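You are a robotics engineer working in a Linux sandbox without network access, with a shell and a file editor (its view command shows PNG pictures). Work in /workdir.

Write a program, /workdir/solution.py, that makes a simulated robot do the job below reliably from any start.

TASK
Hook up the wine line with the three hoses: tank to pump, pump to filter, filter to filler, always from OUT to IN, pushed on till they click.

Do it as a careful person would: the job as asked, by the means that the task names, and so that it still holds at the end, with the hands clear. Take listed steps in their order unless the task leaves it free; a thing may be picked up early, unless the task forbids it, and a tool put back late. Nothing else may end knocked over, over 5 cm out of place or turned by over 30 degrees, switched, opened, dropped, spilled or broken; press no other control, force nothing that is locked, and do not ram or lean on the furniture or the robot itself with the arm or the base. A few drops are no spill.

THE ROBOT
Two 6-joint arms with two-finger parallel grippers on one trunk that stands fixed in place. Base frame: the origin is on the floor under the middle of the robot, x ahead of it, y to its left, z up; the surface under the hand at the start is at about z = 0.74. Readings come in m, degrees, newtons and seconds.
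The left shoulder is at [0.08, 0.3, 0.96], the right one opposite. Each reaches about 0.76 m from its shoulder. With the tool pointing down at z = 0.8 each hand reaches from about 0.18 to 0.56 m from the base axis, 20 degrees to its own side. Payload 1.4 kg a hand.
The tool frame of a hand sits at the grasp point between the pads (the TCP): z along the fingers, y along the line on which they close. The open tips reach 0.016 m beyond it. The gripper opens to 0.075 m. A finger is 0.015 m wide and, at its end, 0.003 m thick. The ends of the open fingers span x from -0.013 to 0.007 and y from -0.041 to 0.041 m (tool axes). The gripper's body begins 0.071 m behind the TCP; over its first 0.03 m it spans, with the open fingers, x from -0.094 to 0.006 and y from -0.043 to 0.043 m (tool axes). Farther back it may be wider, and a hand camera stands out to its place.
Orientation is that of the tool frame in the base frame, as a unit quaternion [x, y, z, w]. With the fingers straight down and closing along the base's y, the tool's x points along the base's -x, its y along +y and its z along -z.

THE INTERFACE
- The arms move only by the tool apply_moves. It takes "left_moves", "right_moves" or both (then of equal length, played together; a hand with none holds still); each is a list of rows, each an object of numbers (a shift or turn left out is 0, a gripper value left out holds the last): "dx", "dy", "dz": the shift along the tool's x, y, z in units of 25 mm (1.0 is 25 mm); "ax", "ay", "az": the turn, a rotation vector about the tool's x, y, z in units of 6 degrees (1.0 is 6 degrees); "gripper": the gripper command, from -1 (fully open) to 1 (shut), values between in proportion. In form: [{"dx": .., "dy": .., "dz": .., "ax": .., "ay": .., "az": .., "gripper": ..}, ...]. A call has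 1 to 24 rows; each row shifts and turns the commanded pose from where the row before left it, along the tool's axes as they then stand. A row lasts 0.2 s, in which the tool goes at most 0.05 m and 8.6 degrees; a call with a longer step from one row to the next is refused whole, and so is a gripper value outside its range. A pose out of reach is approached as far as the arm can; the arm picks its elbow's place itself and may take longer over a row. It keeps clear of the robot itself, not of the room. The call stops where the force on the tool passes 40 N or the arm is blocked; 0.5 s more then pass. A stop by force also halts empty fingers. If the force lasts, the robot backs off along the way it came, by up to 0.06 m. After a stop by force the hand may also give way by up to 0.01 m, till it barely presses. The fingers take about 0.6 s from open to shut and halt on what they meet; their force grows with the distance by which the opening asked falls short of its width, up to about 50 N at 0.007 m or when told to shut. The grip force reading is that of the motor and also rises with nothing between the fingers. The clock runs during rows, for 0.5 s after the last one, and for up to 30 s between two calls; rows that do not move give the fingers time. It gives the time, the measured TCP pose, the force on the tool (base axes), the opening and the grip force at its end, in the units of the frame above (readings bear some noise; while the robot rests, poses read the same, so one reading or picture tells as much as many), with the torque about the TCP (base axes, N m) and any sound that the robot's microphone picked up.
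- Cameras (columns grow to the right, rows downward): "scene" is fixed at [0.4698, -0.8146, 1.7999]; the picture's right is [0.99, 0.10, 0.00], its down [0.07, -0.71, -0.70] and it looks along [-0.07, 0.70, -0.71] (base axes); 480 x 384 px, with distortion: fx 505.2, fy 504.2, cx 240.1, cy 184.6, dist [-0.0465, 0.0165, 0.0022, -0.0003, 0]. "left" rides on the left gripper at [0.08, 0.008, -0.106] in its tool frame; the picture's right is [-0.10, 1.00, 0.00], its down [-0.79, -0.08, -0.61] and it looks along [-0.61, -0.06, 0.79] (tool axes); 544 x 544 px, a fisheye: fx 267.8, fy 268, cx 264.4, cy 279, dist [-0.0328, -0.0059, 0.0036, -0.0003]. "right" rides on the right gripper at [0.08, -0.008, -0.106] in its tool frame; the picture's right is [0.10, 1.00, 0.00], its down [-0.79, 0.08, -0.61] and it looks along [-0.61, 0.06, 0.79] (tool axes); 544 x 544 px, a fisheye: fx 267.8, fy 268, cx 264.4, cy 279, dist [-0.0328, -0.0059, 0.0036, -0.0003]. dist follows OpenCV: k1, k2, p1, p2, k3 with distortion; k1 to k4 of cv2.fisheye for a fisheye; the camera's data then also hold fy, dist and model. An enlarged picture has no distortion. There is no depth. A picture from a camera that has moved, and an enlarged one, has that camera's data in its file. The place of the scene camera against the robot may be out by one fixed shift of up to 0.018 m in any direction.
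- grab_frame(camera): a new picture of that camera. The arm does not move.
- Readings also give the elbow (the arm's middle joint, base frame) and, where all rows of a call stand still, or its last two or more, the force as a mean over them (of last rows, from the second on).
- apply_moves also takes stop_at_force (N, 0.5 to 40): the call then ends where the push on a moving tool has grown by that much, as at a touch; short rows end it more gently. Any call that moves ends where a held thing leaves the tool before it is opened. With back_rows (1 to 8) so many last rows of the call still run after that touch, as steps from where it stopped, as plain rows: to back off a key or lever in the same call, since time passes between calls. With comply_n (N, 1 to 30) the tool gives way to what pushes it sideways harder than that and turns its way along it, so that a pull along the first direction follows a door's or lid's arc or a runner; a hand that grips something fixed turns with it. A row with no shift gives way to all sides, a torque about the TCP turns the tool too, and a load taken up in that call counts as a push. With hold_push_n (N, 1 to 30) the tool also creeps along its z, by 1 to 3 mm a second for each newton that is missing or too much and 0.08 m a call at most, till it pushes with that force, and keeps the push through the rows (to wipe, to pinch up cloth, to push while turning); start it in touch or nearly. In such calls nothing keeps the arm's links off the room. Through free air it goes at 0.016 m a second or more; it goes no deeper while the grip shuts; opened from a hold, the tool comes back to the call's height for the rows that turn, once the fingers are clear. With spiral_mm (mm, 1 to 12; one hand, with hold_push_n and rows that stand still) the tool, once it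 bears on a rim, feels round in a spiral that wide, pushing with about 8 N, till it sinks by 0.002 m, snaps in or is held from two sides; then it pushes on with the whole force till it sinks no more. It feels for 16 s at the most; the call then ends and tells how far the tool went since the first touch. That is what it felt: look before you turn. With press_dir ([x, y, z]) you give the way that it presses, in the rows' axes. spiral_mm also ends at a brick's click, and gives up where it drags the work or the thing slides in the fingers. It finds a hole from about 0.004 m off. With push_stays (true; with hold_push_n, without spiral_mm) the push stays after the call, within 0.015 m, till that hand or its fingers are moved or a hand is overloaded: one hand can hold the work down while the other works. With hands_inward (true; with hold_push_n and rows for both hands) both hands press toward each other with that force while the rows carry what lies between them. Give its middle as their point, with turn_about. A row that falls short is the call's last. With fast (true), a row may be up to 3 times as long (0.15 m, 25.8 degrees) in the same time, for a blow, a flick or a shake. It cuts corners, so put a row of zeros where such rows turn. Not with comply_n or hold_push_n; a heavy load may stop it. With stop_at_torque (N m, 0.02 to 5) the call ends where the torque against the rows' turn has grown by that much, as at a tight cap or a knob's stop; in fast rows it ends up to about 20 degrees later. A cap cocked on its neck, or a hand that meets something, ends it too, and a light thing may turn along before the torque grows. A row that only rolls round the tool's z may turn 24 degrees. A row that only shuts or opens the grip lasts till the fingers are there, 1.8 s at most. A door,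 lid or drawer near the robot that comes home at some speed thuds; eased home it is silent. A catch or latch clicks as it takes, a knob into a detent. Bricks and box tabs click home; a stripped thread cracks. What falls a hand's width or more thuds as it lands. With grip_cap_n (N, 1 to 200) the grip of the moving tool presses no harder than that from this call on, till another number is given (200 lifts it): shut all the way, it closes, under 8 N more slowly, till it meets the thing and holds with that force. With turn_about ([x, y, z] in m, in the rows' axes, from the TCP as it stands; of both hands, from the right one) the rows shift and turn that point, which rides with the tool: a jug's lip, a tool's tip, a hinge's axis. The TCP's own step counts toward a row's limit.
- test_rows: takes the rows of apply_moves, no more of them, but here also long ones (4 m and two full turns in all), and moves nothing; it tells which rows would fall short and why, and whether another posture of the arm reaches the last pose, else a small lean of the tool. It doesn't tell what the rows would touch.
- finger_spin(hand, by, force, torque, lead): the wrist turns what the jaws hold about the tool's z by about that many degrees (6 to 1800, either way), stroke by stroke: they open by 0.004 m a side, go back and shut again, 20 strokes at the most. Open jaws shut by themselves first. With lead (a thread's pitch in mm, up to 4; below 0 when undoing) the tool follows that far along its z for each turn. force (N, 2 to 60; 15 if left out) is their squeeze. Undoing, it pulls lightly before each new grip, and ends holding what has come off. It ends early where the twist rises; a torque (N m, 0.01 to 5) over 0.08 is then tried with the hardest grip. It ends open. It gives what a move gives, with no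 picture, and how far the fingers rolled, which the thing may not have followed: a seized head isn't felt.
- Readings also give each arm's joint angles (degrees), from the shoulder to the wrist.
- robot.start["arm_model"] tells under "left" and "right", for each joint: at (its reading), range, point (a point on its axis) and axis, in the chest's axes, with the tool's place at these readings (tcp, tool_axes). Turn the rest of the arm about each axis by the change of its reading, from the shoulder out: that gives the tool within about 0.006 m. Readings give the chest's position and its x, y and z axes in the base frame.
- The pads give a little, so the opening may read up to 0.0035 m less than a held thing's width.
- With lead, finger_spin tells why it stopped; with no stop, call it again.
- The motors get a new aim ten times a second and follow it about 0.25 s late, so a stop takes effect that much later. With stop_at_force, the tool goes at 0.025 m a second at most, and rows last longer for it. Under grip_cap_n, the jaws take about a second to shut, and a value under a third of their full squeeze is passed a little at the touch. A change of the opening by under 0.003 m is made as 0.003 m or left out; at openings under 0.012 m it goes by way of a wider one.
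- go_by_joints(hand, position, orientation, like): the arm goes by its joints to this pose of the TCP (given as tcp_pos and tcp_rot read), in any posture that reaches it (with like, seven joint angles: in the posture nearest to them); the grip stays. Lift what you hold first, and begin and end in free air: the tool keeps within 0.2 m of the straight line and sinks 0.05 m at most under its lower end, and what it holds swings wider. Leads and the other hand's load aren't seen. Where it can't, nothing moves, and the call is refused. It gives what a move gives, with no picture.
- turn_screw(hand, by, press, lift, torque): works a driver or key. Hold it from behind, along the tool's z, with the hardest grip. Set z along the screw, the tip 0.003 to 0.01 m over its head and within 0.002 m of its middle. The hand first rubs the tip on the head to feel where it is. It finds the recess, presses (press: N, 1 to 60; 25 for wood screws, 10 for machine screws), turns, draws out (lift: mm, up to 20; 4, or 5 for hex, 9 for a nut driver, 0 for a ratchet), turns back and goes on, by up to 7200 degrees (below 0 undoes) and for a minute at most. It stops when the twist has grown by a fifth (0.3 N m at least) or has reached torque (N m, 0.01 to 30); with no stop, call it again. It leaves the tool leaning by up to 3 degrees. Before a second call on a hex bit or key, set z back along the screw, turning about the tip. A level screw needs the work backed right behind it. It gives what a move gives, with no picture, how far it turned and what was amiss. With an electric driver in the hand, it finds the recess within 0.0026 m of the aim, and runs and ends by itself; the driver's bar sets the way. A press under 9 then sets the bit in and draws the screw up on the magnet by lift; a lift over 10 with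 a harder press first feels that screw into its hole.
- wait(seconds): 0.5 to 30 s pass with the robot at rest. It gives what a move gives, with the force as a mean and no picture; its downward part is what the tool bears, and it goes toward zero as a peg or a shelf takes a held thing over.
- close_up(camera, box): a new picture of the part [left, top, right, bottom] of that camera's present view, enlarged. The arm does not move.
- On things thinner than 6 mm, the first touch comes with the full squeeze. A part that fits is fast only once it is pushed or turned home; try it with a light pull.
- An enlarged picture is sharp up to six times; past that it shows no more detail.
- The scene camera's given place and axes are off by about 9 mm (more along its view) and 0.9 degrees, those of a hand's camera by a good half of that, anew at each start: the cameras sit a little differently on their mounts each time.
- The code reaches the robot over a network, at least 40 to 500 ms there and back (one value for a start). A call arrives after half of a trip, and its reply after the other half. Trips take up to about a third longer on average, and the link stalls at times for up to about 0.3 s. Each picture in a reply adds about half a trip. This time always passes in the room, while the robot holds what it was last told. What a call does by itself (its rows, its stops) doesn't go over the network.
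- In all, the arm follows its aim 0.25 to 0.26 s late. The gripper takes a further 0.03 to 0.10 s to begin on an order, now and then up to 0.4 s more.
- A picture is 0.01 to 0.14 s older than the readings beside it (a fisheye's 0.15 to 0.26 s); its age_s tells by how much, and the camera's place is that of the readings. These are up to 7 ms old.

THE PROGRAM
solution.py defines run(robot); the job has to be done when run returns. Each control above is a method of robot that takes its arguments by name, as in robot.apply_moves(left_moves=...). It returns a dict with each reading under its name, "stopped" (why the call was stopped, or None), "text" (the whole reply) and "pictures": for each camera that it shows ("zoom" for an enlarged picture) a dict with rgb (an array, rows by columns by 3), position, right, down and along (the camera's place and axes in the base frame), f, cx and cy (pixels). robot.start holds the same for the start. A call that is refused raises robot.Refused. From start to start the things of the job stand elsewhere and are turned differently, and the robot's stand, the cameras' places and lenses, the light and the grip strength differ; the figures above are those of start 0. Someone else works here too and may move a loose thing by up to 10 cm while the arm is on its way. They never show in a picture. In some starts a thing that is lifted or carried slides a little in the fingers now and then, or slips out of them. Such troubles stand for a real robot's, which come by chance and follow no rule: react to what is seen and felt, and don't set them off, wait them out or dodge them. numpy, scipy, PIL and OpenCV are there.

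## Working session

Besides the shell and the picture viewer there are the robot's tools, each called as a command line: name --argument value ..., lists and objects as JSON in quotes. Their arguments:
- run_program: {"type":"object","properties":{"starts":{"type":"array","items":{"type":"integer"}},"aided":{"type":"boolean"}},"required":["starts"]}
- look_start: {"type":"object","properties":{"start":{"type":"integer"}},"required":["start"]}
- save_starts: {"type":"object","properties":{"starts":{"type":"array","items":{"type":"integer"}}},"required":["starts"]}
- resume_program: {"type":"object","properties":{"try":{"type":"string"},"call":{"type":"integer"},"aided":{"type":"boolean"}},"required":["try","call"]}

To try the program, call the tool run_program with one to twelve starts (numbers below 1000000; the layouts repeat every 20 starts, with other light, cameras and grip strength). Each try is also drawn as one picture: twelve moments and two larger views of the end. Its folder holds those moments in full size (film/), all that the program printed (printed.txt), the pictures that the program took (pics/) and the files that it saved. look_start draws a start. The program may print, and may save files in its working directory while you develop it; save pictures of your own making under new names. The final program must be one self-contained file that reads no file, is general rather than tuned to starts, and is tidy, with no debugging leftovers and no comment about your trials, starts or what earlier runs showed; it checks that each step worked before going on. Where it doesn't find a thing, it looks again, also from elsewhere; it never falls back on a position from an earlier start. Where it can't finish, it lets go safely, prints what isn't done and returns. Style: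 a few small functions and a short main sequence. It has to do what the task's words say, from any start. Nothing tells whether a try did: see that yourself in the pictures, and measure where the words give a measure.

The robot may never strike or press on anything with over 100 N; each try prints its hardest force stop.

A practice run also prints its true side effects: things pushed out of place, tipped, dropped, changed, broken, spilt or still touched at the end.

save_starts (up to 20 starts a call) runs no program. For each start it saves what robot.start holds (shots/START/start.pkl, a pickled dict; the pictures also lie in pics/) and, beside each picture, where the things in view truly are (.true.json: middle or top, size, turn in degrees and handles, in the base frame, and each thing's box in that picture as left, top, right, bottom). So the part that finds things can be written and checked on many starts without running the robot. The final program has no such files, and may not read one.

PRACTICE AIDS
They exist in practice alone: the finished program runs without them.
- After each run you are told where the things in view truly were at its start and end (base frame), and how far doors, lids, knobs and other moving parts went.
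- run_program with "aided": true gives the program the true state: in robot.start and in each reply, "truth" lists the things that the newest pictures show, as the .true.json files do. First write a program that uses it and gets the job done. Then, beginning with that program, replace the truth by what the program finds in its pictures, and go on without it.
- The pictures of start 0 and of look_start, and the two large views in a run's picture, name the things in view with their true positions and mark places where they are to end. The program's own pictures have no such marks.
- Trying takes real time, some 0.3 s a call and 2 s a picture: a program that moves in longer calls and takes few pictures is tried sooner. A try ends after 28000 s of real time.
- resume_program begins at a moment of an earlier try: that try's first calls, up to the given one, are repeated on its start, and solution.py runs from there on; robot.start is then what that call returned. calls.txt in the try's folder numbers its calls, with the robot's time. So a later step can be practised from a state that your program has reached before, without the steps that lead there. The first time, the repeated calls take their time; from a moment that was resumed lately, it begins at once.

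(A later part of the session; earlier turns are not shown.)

View /workdir/view/hands4.png

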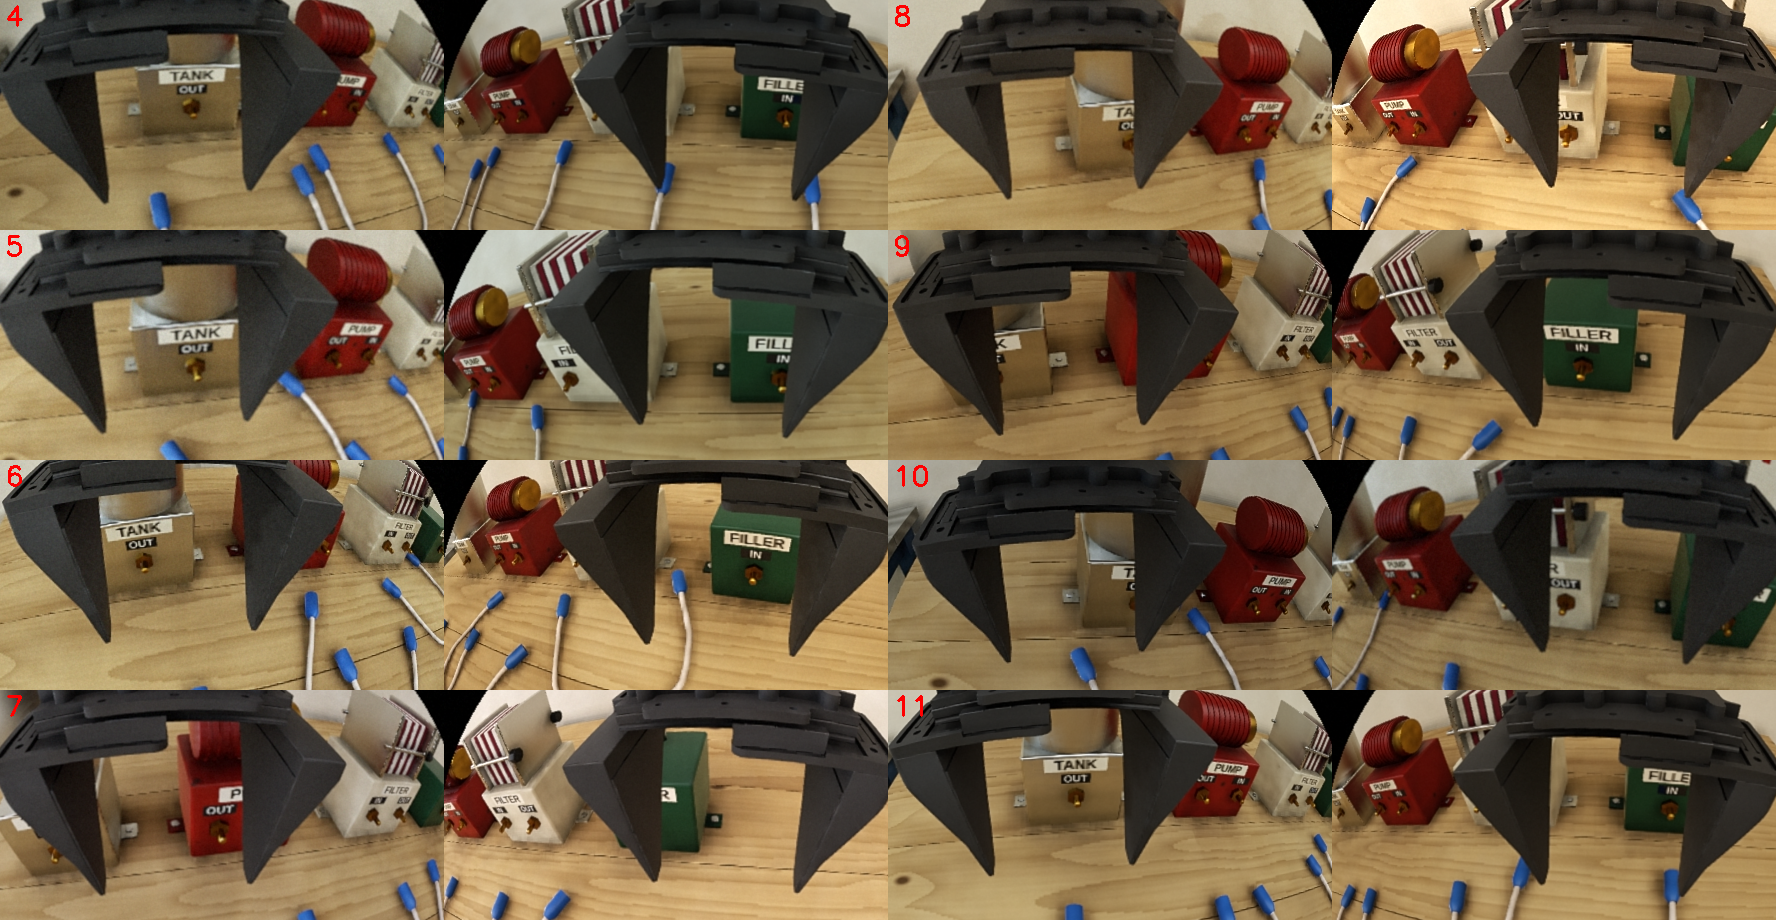

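View /workdir/view/hands12.png

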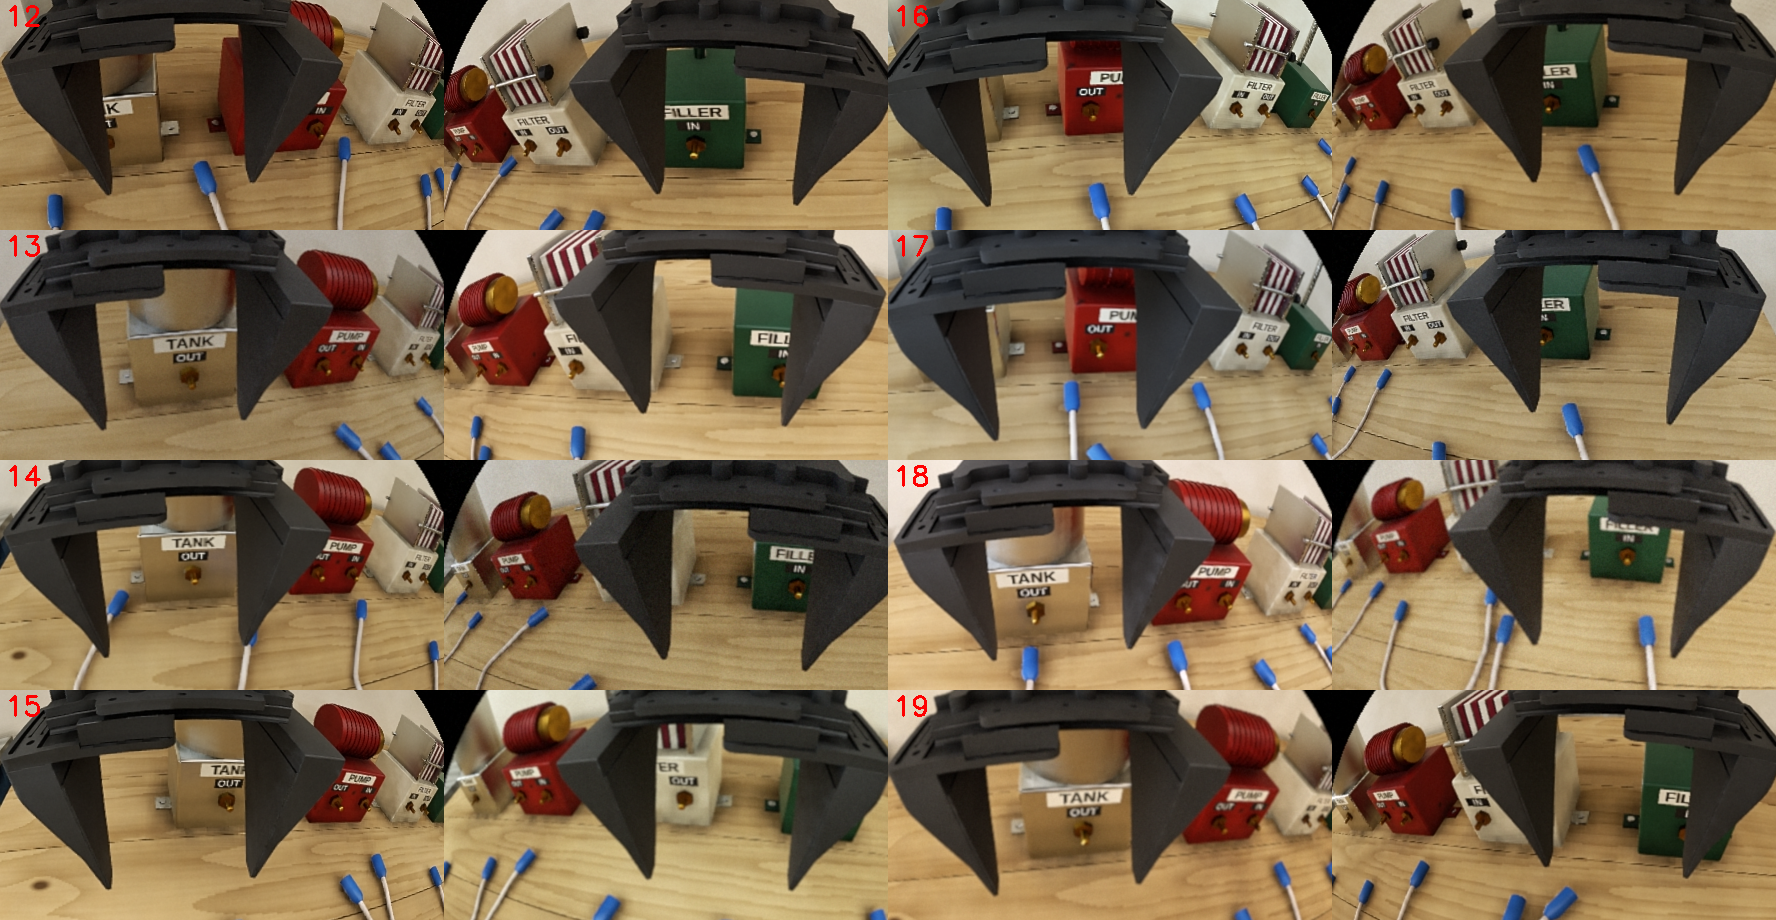

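```bash
mkdir -p /workdir/dev; cd /workdir/dev; cat > geo.py <<'EOF'
import numpy as np, cv2, pickle, json
from scipy.spatial.transform import Rotation as Rot
def axes(p): return np.array([p['right'],p['down'],p['along']],float).T
def rays(p,px):
    px=np.asarray(px,float).reshape(-1,1,2)
    K=np.array([[p['f'],0,p['cx']],[0,p.get('fy',p['f']),p['cy']],[0,0,1.]])
    m=p.get('model')
    if m=='fisheye':
        xy=(px[:,0]-[p['cx'],p['cy']])/[p['f'],p.get('fy',p['f'])]
        rd=np.linalg.norm(xy,axis=1)+1e-12; th=rd.copy(); k=p['dist']
        for _ in range(10): th=rd/(1+k[0]*th**2+k[1]*th**4+k[2]*th**6+k[3]*th**8)
        d=np.c_[xy/rd[:,None]*np.sin(th)[:,None],np.cos(th)]
    else:
        xy=cv2.undistortPoints(px,K,np.asarray(p.get('dist',np.zeros(5)),float))[:,0]
        d=np.c_[xy,np.ones(len(xy))]; d/=np.linalg.norm(d,axis=1)[:,None]
    return d@axes(p).T
def project(p,X):
    c=(np.asarray(X,float).reshape(-1,3)-p['position'])@axes(p)
    if p.get('model')=='fisheye':
        r=np.hypot(c[:,0],c[:,1])+1e-12; th=np.arctan2(r,c[:,2]); k=p['dist']
        rd=th*(1+k[0]*th**2+k[1]*th**4+k[2]*th**6+k[3]*th**8)
        xy=c[:,:2]/r[:,None]*rd[:,None]
    else:
        xy=c[:,:2]/c[:,2:]
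        if 'dist' in p and len(p['dist'])==5:
            k1,k2,p1,p2,k3=p['dist']; r2=(xy**2).sum(1); x,y=xy.T; s=1+k1*r2+k2*r2**2+k3*r2**3
            xy=np.c_[x*s+2*p1*x*y+p2*(r2+2*x*x), y*s+p1*(r2+2*y*y)+2*p2*x*y]
    return xy*[p['f'],p.get('fy',p['f'])]+[p['cx'],p['cy']]
def onz(p,px,z):
    d=rays(p,px); return p['position']+d*((z-p['position'][2])/d[:,2])[:,None]
def start(s): return pickle.load(open(f'/workdir/shots/{s}/start.pkl','rb'))
def truth(s):
    th={}
    for c in ['scene','left','right']:
        for t in json.load(open(f'/workdir/shots/{s}/pics/000_{c}.true.json'))['things']:
            th[(t['name'],tuple(t['centre']))]=t
    return list(th.values())
def topview(p,z=0.745,res=0.001,x=(0.15,0.75),y=(-0.55,0.55)):
    X,Y=np.meshgrid(np.arange(x[1],x[0],-res),np.arange(y[1],y[0],-res),indexing='ij')
    uv=project(p,np.c_[X.ravel(),Y.ravel(),np.full(X.size,z)]).astype(np.float32).reshape(*X.shape,2)
    return cv2.remap(p['rgb'],uv[...,0],uv[...,1],cv2.INTER_LINEAR)
EOF
python3 -c "
from geo import *
ims=[]
for s in (1,2,3,6,8,12,16,18,19):
    d=start(s); im=topview(d['pictures']['scene'],0.785,0.002); cv2.putText(im,str(s),(5,25),0,0.9,(255,0,0),2)
    ims.append(im)
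M=np.vstack([np.hstack(ims[i:i+3]) for i in (0,3,6)])
cv2.imwrite('../view/top.png',M[:,:,::-1])
d=start(0); print(onz(d['pictures']['left'],[[393,280],[224,285]],0.785), onz(d['pictures']['left'],[[250,263]],0.74))
"

```

```text
[[0.49207503 0.42895063 0.785     ]
 [0.48087805 0.24961615 0.785     ]] [[0.48687148 0.27322719 0.74      ]]
```

View /workdir/view/top.png

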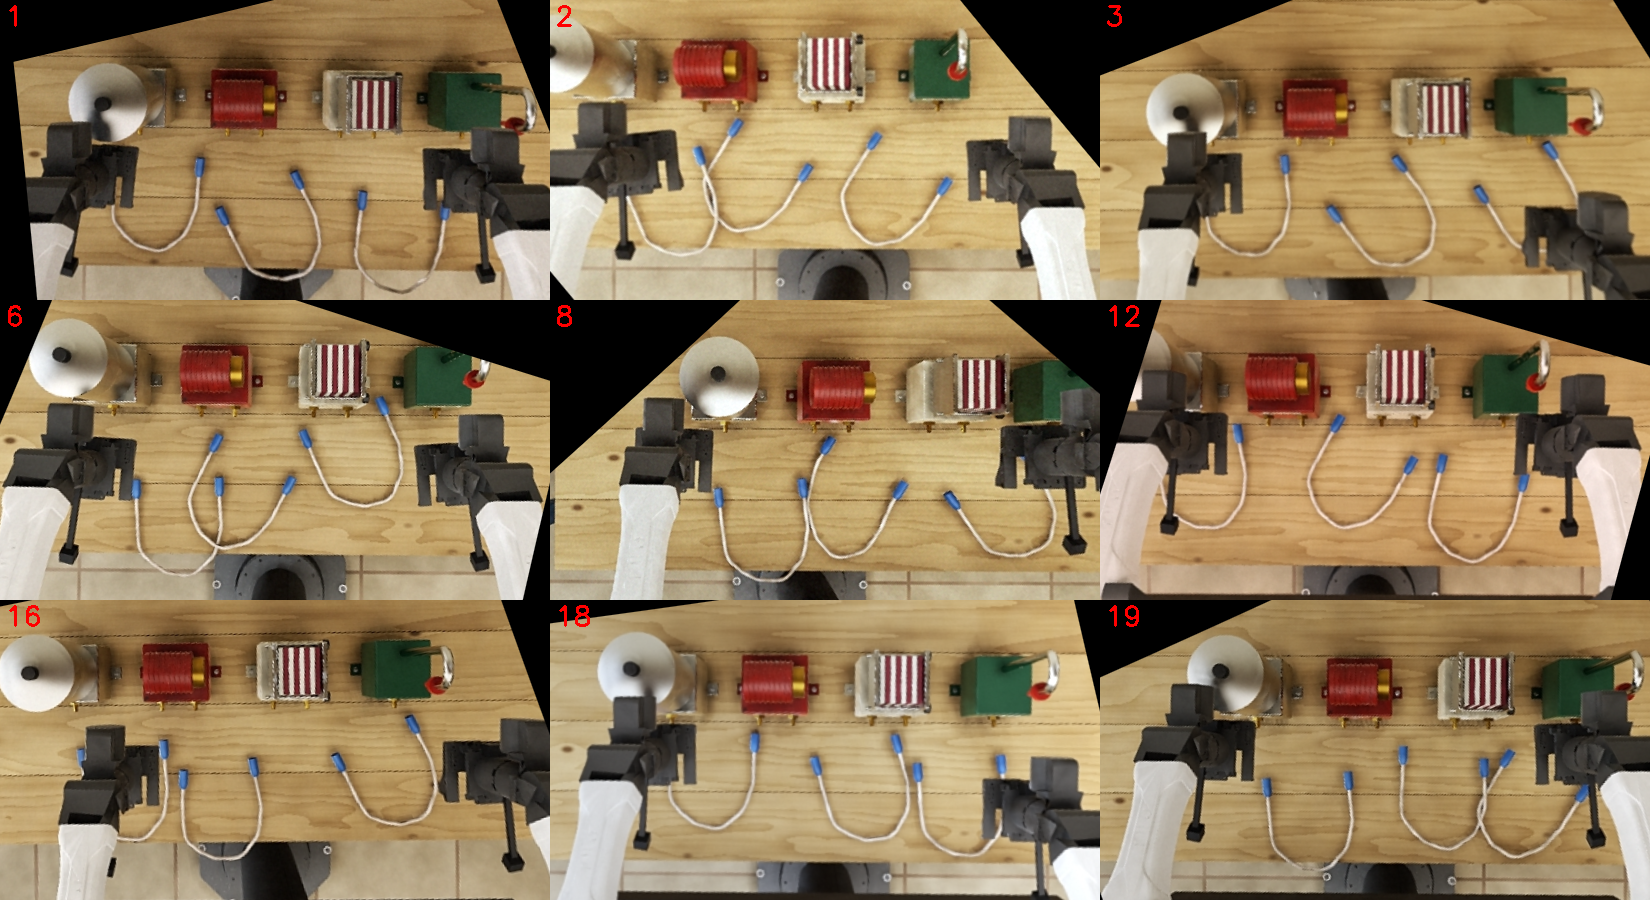

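```bash
cd /workdir; cat > dev/base.py <<'EOF'
import numpy as np, cv2, pickle, time
from scipy.spatial.transform import Rotation as Rot

def tool_rot(tilt, yaw=0.0):
    return (Rot.from_euler('z', yaw, degrees=True) * Rot.from_euler('y', 180 - tilt, degrees=True)).as_matrix()

def axes(p): return np.array([p['right'],p['down'],p['along']],float).T
def project(p,X):
    c=(np.asarray(X,float).reshape(-1,3)-p['position'])@axes(p)
    if p.get('model')=='fisheye':
        r=np.hypot(c[:,0],c[:,1])+1e-12; th=np.arctan2(r,c[:,2]); k=p['dist']
        rd=th*(1+k[0]*th**2+k[1]*th**4+k[2]*th**6+k[3]*th**8)
        xy=c[:,:2]/r[:,None]*rd[:,None]
    else:
        xy=c[:,:2]/c[:,2:]
    return xy*[p['f'],p.get('fy',p['f'])]+[p['cx'],p['cy']]

LOG=[]
class Arm:
    def __init__(s, robot, side):
        s.robot, s.side = robot, side
        s.note(robot.start); s.cp, s.cR = s.p.copy(), s.R.copy()
    def note(s, r):
        s.last=r
        s.p=np.array(r[s.side+'_tcp_pos']); s.R=Rot.from_quat(r[s.side+'_tcp_rot']).as_matrix()
    def rows(s,p0,R0,p,R,step=0.03,turn=7,grip=None,still=0):
        rv=Rot.from_matrix(R0.T@R).as_rotvec()
        n=max(1,int(np.ceil(max(np.linalg.norm(p-p0)/step,np.degrees(np.linalg.norm(rv))/turn))))
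        out=[]
        for i in range(n):
            Ri=R0@Rot.from_rotvec(rv*i/n).as_matrix()
            d=Ri.T@(p-p0)/n/0.025; a=np.degrees(rv)/n/6
            row=dict(dx=d[0],dy=d[1],dz=d[2],ax=a[0],ay=a[1],az=a[2])
            if grip is not None: row['gripper']=grip
            out.append({k:float(v) for k,v in row.items()})
        return out+[{'dx':0.}]*still
    def go(s,p,R,step=0.03,turn=7,grip=None,still=0,**kw):
        p=np.array(p,float); t=time.time()
        r=s.robot.apply_moves(**{s.side+'_moves':s.rows(s.cp,s.cR,p,R,step,turn,grip,still)},**kw)
        s.cp,s.cR=p,R; s.note(r)
        print(s.side,'go',p.round(4),'err mm',((s.p-p)*1000).round(1),'deg',np.degrees(Rot.from_matrix(s.R@R.T).as_rotvec()).round(2),'F',r[s.side+'_ft_force'],'stop',r['stopped'],'pics',list(r.get('pictures',{})),'t',r['clock'],round(time.time()-t,1))
        LOG.append(('go',s.side,p,R,r))
        return r
EOF
cat dev/base.py > solution.py; cat >> solution.py <<'EOF'

def run(robot):
    print([m for m in dir(robot) if not m.startswith('_')])
    L=Arm(robot,'left'); Rr=Arm(robot,'right')
    r=L.go([0.38,0.33,0.88],tool_rot(15)); print(r['text']); print(r.keys())
    r=L.go([0.38,0.33,0.88],tool_rot(15))
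    r=L.go([0.38,0.33,0.88],tool_rot(35))
    r=L.go([0.42,0.33,0.83],tool_rot(35))
    r=robot.grab_frame(camera='left'); print(r['text']); LOG.append(('grab',r))
    pic=r['pictures']['left']
    u,v=project(pic,[0.5,0.33,0.79])[0]
    for h in (130,60):
        t=time.time()
        r=robot.close_up(camera='left',box=[int(u-h),int(v-h),int(u+h),int(v+h)]); print(r['text'],time.time()-t); LOG.append(('zoom',r))
        print({k:(v if k!='rgb' else v.shape) for k,v in r['pictures']['zoom'].items()})
    r=L.go([0.42,0.11,0.83],tool_rot(35))
    r=robot.grab_frame(camera='left');LOG.append(('grab',r))
    r=robot.close_up(camera='left',box=[int(u-130),int(v-130),int(u+130),int(v+130)]); LOG.append(('zoom',r))
    r=robot.close_up(camera='scene',box=[200,100,400,300]); LOG.append(('zoom',r))
    r=L.go([0.38,0.33,0.88],tool_rot(35))
    r=Rr.go([0.38,-0.12,0.88],tool_rot(35))
    r=Rr.go([0.42,-0.12,0.83],tool_rot(35))
    r=robot.close_up(camera='right',box=[int(u-130),int(v-130),int(u+130),int(v+130)]); LOG.append(('zoom',r))
    r=Rr.go([0.42,-0.34,0.83],tool_rot(35))
    r=robot.close_up(camera='right',box=[int(u-130),int(v-130),int(u+130),int(v+130)]); LOG.append(('zoom',r))
    pickle.dump(LOG,open('log.pkl','wb'))
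EOF
```

```text
(no output)
```

run_program --starts '[1]' --aided true

```text
start 1: the program ran to its end; ended at 18 s after 17 calls; force stops 0; side effects: none; picture: runs/002_start1/film.png
truly, at the start (base frame, m): wine hose middle [0.315, 0.252, 0.745]; hose coupling middle [0.433, 0.326, 0.749], turned -95.0 degrees; hose coupling middle [0.418, 0.157, 0.749], turned -95.0 degrees; wine hose middle [0.257, -0.017, 0.744]; hose coupling middle [0.319, 0.109, 0.749], turned -64.0 degrees; hose coupling middle [0.395, -0.043, 0.749], turned -64.0 degrees; wine hose middle [0.236, -0.248, 0.744]; hose coupling middle [0.355, -0.176, 0.749], turned -96.0 degrees; hose coupling middle [0.338, -0.344, 0.749], turned -96.0 degrees
truly, at the end (base frame, m): wine hose middle [0.315, 0.252, 0.745]; hose coupling middle [0.433, 0.326, 0.749], turned -95.0 degrees; hose coupling middle [0.418, 0.157, 0.749], turned -95.0 degrees; wine hose middle [0.257, -0.017, 0.744]; hose coupling middle [0.319, 0.109, 0.749], turned -64.0 degrees; hose coupling middle [0.395, -0.043, 0.749], turned -64.0 degrees; wine hose middle [0.236, -0.248, 0.744]; hose coupling middle [0.355, -0.176, 0.749], turned -96.0 degrees; hose coupling middle [0.338, -0.344, 0.749], turned -96.0 degrees
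p_pos: [0.4001, -0.2994, 0.8844]
right_tcp_rot: [-0.002, 1.0, 0.003, 0.004]
right_ft_force: [-0.8, 0.0, 0.2]
right_moment: [-0.02, 0.02, 0.01]
right_grip_width: 0.0749
right_finger_force: 0.1
right_joint angles: [0.0, 27.1, 0.0, 92.8, 59.7, 89.7, -0.3]
right_elbow: [0.1999, -0.3001, 1.1951]
left joints allow a turn about the tool's z of: [120.0, -130.0]
chest position: [0.0001, -0.0001, 0.96]
chest axes: [[1.0, 0.0, 0.0], [0.0, 1.0, 0.0], [0.0, 0.0, 1.0]]
dict_keys(['stopped', 'text', 'clock', 'left_tcp_pos', 'left_tcp_rot', 'left_ft_force', 'left_moment', 'left_grip_width', 'left_finger_force', 'left_joint angles', 'left_elbow', 'right_tcp_pos', 'right_tcp_rot', 'right_ft_force', 'right_moment', 'right_grip_width', 'right_finger_force', 'right_joint angles', 'right_elbow', "left joints allow a turn about the tool's z of", 'chest position', 'chest axes', 'truth', 'pictures'])
left go [0.38 0.33 0.88] err mm [-0.5  0.4 -0.3] deg [0.07 0.3  0.36] F [2.9, -0.7, 0.8] stop None pics [] t 2.3 0.5
left go [0.38 0.33 0.88] err mm [-1.4 -0.1 -0.9] deg [0.11 0.56 0.03] F [4.3, 0.1, -0.6] stop None pics [] t 3.6 0.8
left go [0.42 0.33 0.83] err mm [-1.2  0.2  0.1] deg [ 0.06  0.45 -0.58] F [-4.3, 0.6, 1.3] stop None pics [] t 4.9 0.8
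taken
1.65 times; it has an f, cx and cy of its own 1.1251084804534912
{'position': array([0.2926, 0.3392, 0.8723]), 'right': array([0.0883, 0.9945, 0.0568]), 'down': array([ 0.2988, -0.0808,  0.9509]), 'along': array([ 0.9502, -0.067 , -0.3043]), 'f': 441.0, 'cx': 259.9, 'cy': 319.8, 'age_s': 0.193, 'rgb': (544, 544, 3)}
4.30 times; it has an f, cx and cy of its own 0.9384291172027588
{'position': array([0.2926, 0.3392, 0.8723]), 'right': array([0.0883, 0.9945, 0.0568]), 'down': array([ 0.2988, -0.0809,  0.9509]), 'along': array([ 0.9502, -0.067 , -0.3043]), 'f': 1151.6, 'cx': 250.3, 'cy': 360.3, 'age_s': 0.17, 'rgb': (544, 544, 3)}
left go [0.42 0.11 0.83] err mm [ 0.2 -2.4  0.7] deg [-0.01 -0.17 -0.36] F [-5.0, 4.5, 2.2] stop None pics [] t 8.1 1.6
left go [0.38 0.33 0.88] err mm [ 0.4 -0.4 -0.4] deg [0.15 0.09 0.29] F [1.7, -0.7, -3.1] stop None pics [] t 11.3 1.5
right go [ 0.38 -0.12  0.88] err mm [-0.9 -0.2 -0.4] deg [-0.03  0.7   0.11] F [-0.4, -0.5, -0.2] stop None pics [] t 13.5 1.7
right go [ 0.42 -0.12  0.83] err mm [-1.6 -1.   0.7] deg [-0.19  0.31 -0.54] F [-4.9, -2.8, 0.5] stop None pics [] t 14.8 0.9
right go [ 0.42 -0.34  0.83] err mm [0.4 0.1 0.2] deg [-0.08  0.2  -0.51] F [-4.0, -0.2, 0.2] stop None pics [] t 17.4 1.6
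```

```bash
cd /workdir; ls runs runs/002_start1 runs/002_start1/*/; cat runs/002_start1/calls.txt | cut -c1-200; head -30 runs/002_start1/printed.txt
cat > dev/sheet.py <<'EOF'
import sys,cv2,numpy as np,glob,os
def sheet(files,out,cols=3,size=544,flip=True):
    ims=[]
    for f in files:
        im=cv2.imread(f)
        if flip and 'scene' not in f and 'film' not in f: im=im[::-1,::-1]
        s=size/max(im.shape[:2]); im=cv2.resize(im,None,fx=s,fy=s,interpolation=cv2.INTER_AREA)
        c=np.zeros((size,size,3),np.uint8); c[:im.shape[0],:im.shape[1]]=im
        cv2.putText(c,os.path.basename(f)[:-4],(3,16),0,0.55,(0,255,255),2); ims.append(c)
    while len(ims)%cols: ims.append(ims[0]*0)
    cv2.imwrite(out,np.vstack([np.hstack(ims[i:i+cols]) for i in range(0,len(ims),cols)]))
if __name__=='__main__':
    sheet(sys.argv[4:],'/workdir/view/s.png',int(sys.argv[1]),int(sys.argv[2]),bool(int(sys.argv[3])))
EOF
python3 dev/sheet.py 4 480 1 $(ls runs/002_start1/pics/*.png | grep -v 000_)
```

```text
runs:
002_start1

runs/002_start1:
calls.txt
film
film.png
log.pkl
pics
printed.txt
solution.py

runs/002_start1/film/:
00_0s.png
01_0s.png
02_5s.png
03_5s.png
04_5s.png
05_11s.png
06_11s.png
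07_17s.png
08_17s.png
09_17s.png
10_18s.png
11_18s.png

runs/002_start1/pics/:
000_left.json
000_left.png
000_right.json
000_right.png
000_scene.json
000_scene.png
005_left.json
005_left.png
007_zoom.json
007_zoom.png
008_zoom.json
008_zoom.png
010_left.json
010_left.png
011_zoom.json
011_zoom.png
012_zoom.json
012_zoom.png
017_zoom.json
017_zoom.png
020_zoom.json
020_zoom.png
1 1.4 s apply_moves
2 2.3 s apply_moves
3 3.6 s apply_moves
4 4.9 s apply_moves
5 5.1 s grab_frame
6 5.4 s close_up
7 5.7 s close_up
8 8.1 s apply_moves
9 8.3 s grab_frame
10 8.6 s close_up
11 8.9 s close_up
12 11.3 s apply_moves
13 13.5 s apply_moves
14 14.8 s apply_moves
15 15.0 s close_up
16 17.4 s apply_moves
17 17.6 s close_up
['Refused', 'start']
left go [0.38 0.33 0.88] err mm [-0.4  0.4  0.1] deg [0.07 0.3  0.36] F [5.6, 0.0, -0.4] stop None pics [] t 1.4 0.8
clock: 1.4
left_tcp_pos: [0.3796, 0.3304, 0.8801]
left_tcp_rot: [-0.003, 0.992, 0.001, 0.128]
left_ft_force: [5.6, 0.0, -0.4]
left_moment: [0.01, 0.05, 0.08]
left_grip_width: 0.0749
left_finger_force: 0.1
left_joint angles: [-5.4, 10.7, 0.0, 115.3, 39.3, 88.8, -5.0]
left_elbow: [0.129, 0.3059, 1.219]
right_tcp_pos: [0.4001, -0.2994, 0.8844]
right_tcp_rot: [-0.002, 1.0, 0.003, 0.004]
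right_ft_force: [-0.8, 0.0, 0.2]
right_moment: [-0.02, 0.02, 0.01]
right_grip_width: 0.0749
right_finger_force: 0.1
right_joint angles: [0.0, 27.1, 0.0, 92.8, 59.7, 89.7, -0.3]
right_elbow: [0.1999, -0.3001, 1.1951]
left joints allow a turn about the tool's z of: [120.0, -130.0]
chest position: [0.0001, -0.0001, 0.96]
chest axes: [[1.0, 0.0, 0.0], [0.0, 1.0, 0.0], [0.0, 0.0, 1.0]]
dict_keys(['stopped', 'text', 'clock', 'left_tcp_pos', 'left_tcp_rot', 'left_ft_force', 'left_moment', 'left_grip_width', 'left_finger_force', 'left_joint angles', 'left_elbow', 'right_tcp_pos', 'right_tcp_rot', 'right_ft_force', 'right_moment', 'right_grip_width', 'right_finger_force', 'right_joint angles', 'right_elbow', "left joints allow a turn about the tool's z of", 'chest position', 'chest axes', 'truth', 'pictures'])
left go [0.38 0.33 0.88] err mm [-0.5  0.4 -0.3] deg [0.07 0.3  0.36] F [2.9, -0.7, 0.8] stop None pics [] t 2.3 0.5
left go [0.38 0.33 0.88] err mm [-1.4 -0.1 -0.9] deg [0.11 0.56 0.03] F [4.3, 0.1, -0.6] stop None pics [] t 3.6 0.8
left go [0.42 0.33 0.83] err mm [-1.2  0.2  0.1] deg [ 0.06  0.45 -0.58] F [-4.3, 0.6, 1.3] stop None pics [] t 4.9 0.8
taken
1.65 times; it has an f, cx and cy of its own 1.1251084804534912
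{'position': array([0.2926, 0.3392, 0.8723]), 'right': array([0.0883, 0.9945, 0.0568]), 'down': array([ 0.2988, -0.0808,  0.9509]), 'along': array([ 0.9502, -0.067 , -0.3043]), 'f': 441.0, 'cx': 259.9, 'cy': 319.8, 'age_s': 0.193, 'rgb': (544, 544, 3)}
4.30 times; it has an f, cx and cy of its own 0.9384291172027588
```

View /workdir/view/s.png

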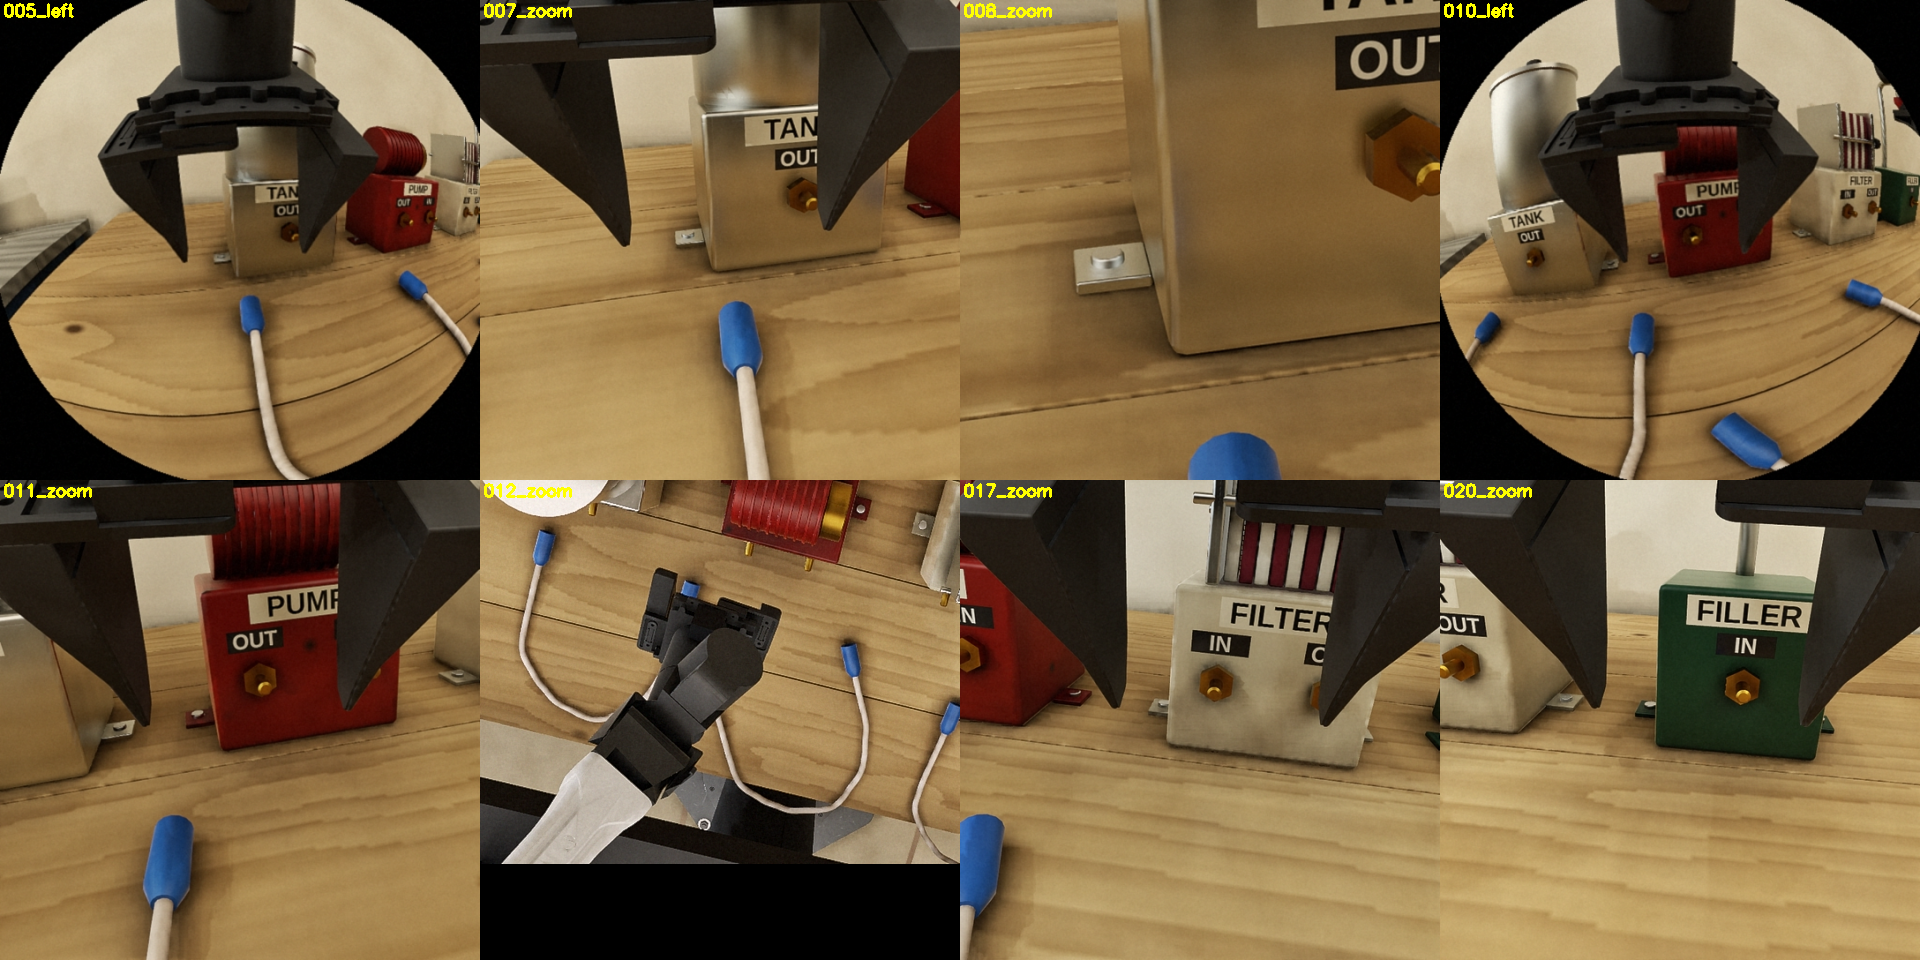

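```bash
cd /workdir/dev; cat > kin.py <<'EOF'
from geo import *
from scipy.optimize import least_squares
def tool_rot(tilt, yaw=0.0):
    return (Rot.from_euler('z', yaw, degrees=True) * Rot.from_euler('y', 180 - tilt, degrees=True)).as_matrix()
S=start(0)
def fk(side,q,full=False):
    m=S['arm_model'][side]; R=np.eye(3); t=np.zeros(3); pts=[]
    for i in range(7):
        a=np.array(m['axis'][i]); p=np.array(m['point'][i])
        pts.append(R@p+t+[0,0,.96])
        Ri=Rot.from_rotvec(a*np.radians(q[i]-m['at'][i])).as_matrix()
        t=R@(p-Ri@p)+t; R=R@Ri
    P=R@m['tcp']+t+[0,0,.96]; A=R@np.array(m['tool_axes']).T
    return (P,A,pts) if full else (P,A)
def ik(side,p,R):
    m=S['arm_model'][side]; idx=[0,1,3,4,5,6]; rg=np.array(m['range'])[idx]
    def f(x):
        q=np.zeros(7); q[idx]=x; P,A=fk(side,q)
        return np.r_[(P-p)*1000,np.degrees(Rot.from_matrix(A@R.T).as_rotvec())]
    r=least_squares(f,np.array(m['at'])[idx],bounds=(rg[:,0],rg[:,1]))
    return r.x,np.linalg.norm(r.fun)
if __name__=='__main__':
    np.set_printoptions(suppress=True,precision=0,linewidth=200)
    for tilt in (30,40,45):
        print('tilt',tilt)
        for s in range(20):
            for t in truth(s):
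                if t['name']!='hose coupling': continue
                p=np.array(t['centre'])+[0,0,.008]; side='left' if p[1]>0 else 'right'
                q,e=ik(side,p,tool_rot(tilt,t['yaw']+90))
                if e>0.5 or (p[0]<0.345 and tilt==40): print(s,side,p*1000,t['yaw']+90,q,round(e,1))
    for y in (0.45,0.3,0.1,0,-0.1):
        for x in (0.48,0.6):
            print(x,y,*ik('left',np.array([x,y,0.8]),tool_rot(42,0)))
EOF
python3 kin.py
```

```text
tilt 30
tilt 40
1 left [319. 109. 757.] 26.0 [ 49.  27. 133.   8. 128.  71.] 0.0
1 right [ 338. -344.  757.] -6.0 [-10.  17. 162. -39.  87.  -3.] 0.0
3 left [342.  77. 757.] 37.0 [ 50.  36. 115.  26. 130.  86.] 0.0
7 left [333. 252. 757.] -10.0 [ 10.  16. 163. -39.  90.  -0.] 0.0
7 right [ 344. -257.  757.] -25.0 [ 19.  18. 155. -24. 116.  36.] 0.0
9 right [ 339. -301.  757.] -32.0 [ 10.  17. 157. -26. 115.  34.] 0.0
13 left [343. 235. 757.] 26.0 [ 24.  19. 152. -19. 120.  42.] 0.0
13 right [ 330. -202.  757.] 19.0 [ 20.  17. 161. -38.  91.   1.] 0.0
tilt 45
0.48 0.45 [-24.  29. 120.  -9.  74. -18.] 1.6669296624708323e-13
0.6 0.45 [-18.  49.  85.   6.  78. -14.] 2.8604745040963725e-12
0.48 0.3 [  0.  24. 129. -16.  90.   0.] 2.6917139086545047e-11
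0.6 0.3 [ 0. 44. 94. -0. 90. -0.] 1.699782406086296e-11
0.48 0.1 [ 30.  33. 113.  -4. 110.  24.] 8.070159644977706e-14
0.6 0.1 [ 23.  52.  77.  11. 105.  18.] 1.6286623339557995e-13
0.48 0 [ 41.  43.  93.   9. 116.  33.] 2.0822846028840314e-13
0.6 0 [ 33.  65.  51.  26. 111.  26.] 1.0932611389567577e-12
0.48 -0.1 [ 50.  60.  62.  28. 121.  41.] 5.487761675333374e-13
0.6 -0.1 [ 41.  86.  14.  37. 115.  30.] 8.633454213494023
```

```bash
cd /workdir/dev; python3 -c "
from kin import *
print(ik('right',np.array([0.45,-0.08,0.83]),tool_rot(38,85)))
print(ik('right',np.array([0.47,-0.0,0.81]),tool_rot(38,85)))
"
cd /workdir; cat >> dev/base.py <<'EOF'

def zoom(robot,side,X,h,base):
    """base: a picture of that camera with tcp pose at that time"""
    pic=base
    u,v=project(pic,X)[0]
    W,H=pic['rgb'].shape[1::-1]
    u=min(max(u,h),W-h); v=min(max(v,h),H-h)
    r=robot.close_up(camera=side,box=[int(u-h),int(v-h),int(u+h),int(v+h)]); LOG.append(('zoom',side,r)); return r
def grab(robot,side):
    r=robot.grab_frame(camera=side); LOG.append(('grab',side,r)); return r['pictures'][side]
EOF
cat dev/base.py > solution.py; cat >> solution.py <<'EOF'

def run(robot):
    L=Arm(robot,'left'); Rr=Arm(robot,'right')
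    L.go([0.40,0.157,0.86],tool_rot(40,0))
    L.go([0.43,0.157,0.80],tool_rot(40,0),grip=0.)
    Rr.go([0.42,-0.10,0.88],tool_rot(38,85))
    Rr.go([0.42,-0.06,0.80],tool_rot(38,85))
    p=grab(robot,'right')
    zoom(robot,'right',[0.40,0.157,0.84],150,p)
    zoom(robot,'right',[0.43,0.157,0.81],50,p)
    zoom(robot,'right',[0.50,0.157,0.84],90,p)
    Rr.go([0.45,-0.06,0.80],tool_rot(38,85))
    p=grab(robot,'right')
    zoom(robot,'right',[0.51,0.10,0.80],50,p)
    zoom(robot,'right',[0.50,0.2,0.86],100,p)
    L.go([0.418,0.157,0.775],tool_rot(40,-5),grip=-0.2)
    p=grab(robot,'left')
    zoom(robot,'left',L.p,90,p)
    Rr.go([0.40,-0.06,0.80],tool_rot(38,85))
    p=grab(robot,'right')
    zoom(robot,'right',[0.38,0.157,0.78],100,p)
    pickle.dump(LOG,open('log.pkl','wb'))
EOF
```

```text
(array([ 21.6686683 ,  33.95579272,  98.45526339,  28.25354615,
        56.62210369, -57.48041045]), np.float64(2.1228113940055636e-13))
(array([ 29.92510109,  45.58789046,  83.77647681,  26.52617807,
        59.68390968, -48.44922362]), np.float64(2.993185069992904e-13))
```

run_program --starts '[1]' --aided true

```text
start 1: the program ran to its end; ended at 15 s after 18 calls; force stops 0; side effects: none; picture: runs/003_start1/film.png
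truly, at the start (base frame, m): wine hose middle [0.315, 0.252, 0.745]; hose coupling middle [0.433, 0.326, 0.749], turned -95.0 degrees; hose coupling middle [0.418, 0.157, 0.749], turned -95.0 degrees; wine hose middle [0.257, -0.017, 0.744]; hose coupling middle [0.319, 0.109, 0.749], turned -64.0 degrees; hose coupling middle [0.395, -0.043, 0.749], turned -64.0 degrees; wine hose middle [0.236, -0.248, 0.744]; hose coupling middle [0.355, -0.176, 0.749], turned -96.0 degrees; hose coupling middle [0.338, -0.344, 0.749], turned -96.0 degrees
truly, at the end (base frame, m): wine hose middle [0.315, 0.252, 0.745]; hose coupling middle [0.433, 0.326, 0.749], turned -95.0 degrees; hose coupling middle [0.418, 0.157, 0.749], turned -95.0 degrees; wine hose middle [0.257, -0.017, 0.744]; hose coupling middle [0.319, 0.109, 0.749], turned -64.0 degrees; hose coupling middle [0.395, -0.043, 0.749], turned -64.0 degrees; wine hose middle [0.236, -0.248, 0.744]; hose coupling middle [0.355, -0.176, 0.749], turned -96.0 degrees; hose coupling middle [0.338, -0.344, 0.749], turned -96.0 degrees
left go [0.4   0.157 0.86 ] err mm [-0.8  1.2 -1.2] deg [ 0.3   0.48 -0.5 ] F [0.9, -0.2, -0.3] stop None pics [] t 1.9 1.1
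left go [0.43  0.157 0.8  ] err mm [-1.7  1.   0.5] deg [-0.12  0.01  0.32] F [-3.6, 0.1, 2.9] stop None pics [] t 3.2 0.7
right go [ 0.42 -0.1   0.88] err mm [-1.1 -1.3 -0.2] deg [-0.26  0.06 -0.38] F [-4.5, -2.2, 0.4] stop None pics [] t 6.7 2.2
right go [ 0.42 -0.06  0.8 ] err mm [-0.6  1.2  1.9] deg [ 0.15 -0.06  0.18] F [-0.8, -1.0, 1.8] stop None pics [] t 8.0 1.2
right go [ 0.45 -0.06  0.8 ] err mm [-3.1 -1.   0.4] deg [-0.13  0.62 -0.28] F [-8.1, -1.9, 1.9] stop None pics [] t 10.5 1.0
left go [0.418 0.157 0.775] err mm [-0.2  1.3  1.2] deg [-0.2  -0.02  0.17] F [-0.4, -0.4, 2.3] stop None pics [] t 13.0 1.2
right go [ 0.4  -0.06  0.8 ] err mm [-0.4 -0.1 -1.1] deg [0.01 0.3  0.13] F [4.2, 1.5, -1.7] stop None pics [] t 14.8 0.8
```

```bash
cd /workdir; python3 dev/sheet.py 4 500 1 $(ls runs/003_start1/pics/*zoom.png | grep -v 000_) $(ls runs/003_start1/pics/*right.png | tail -1)
```

```text
(no output)
```

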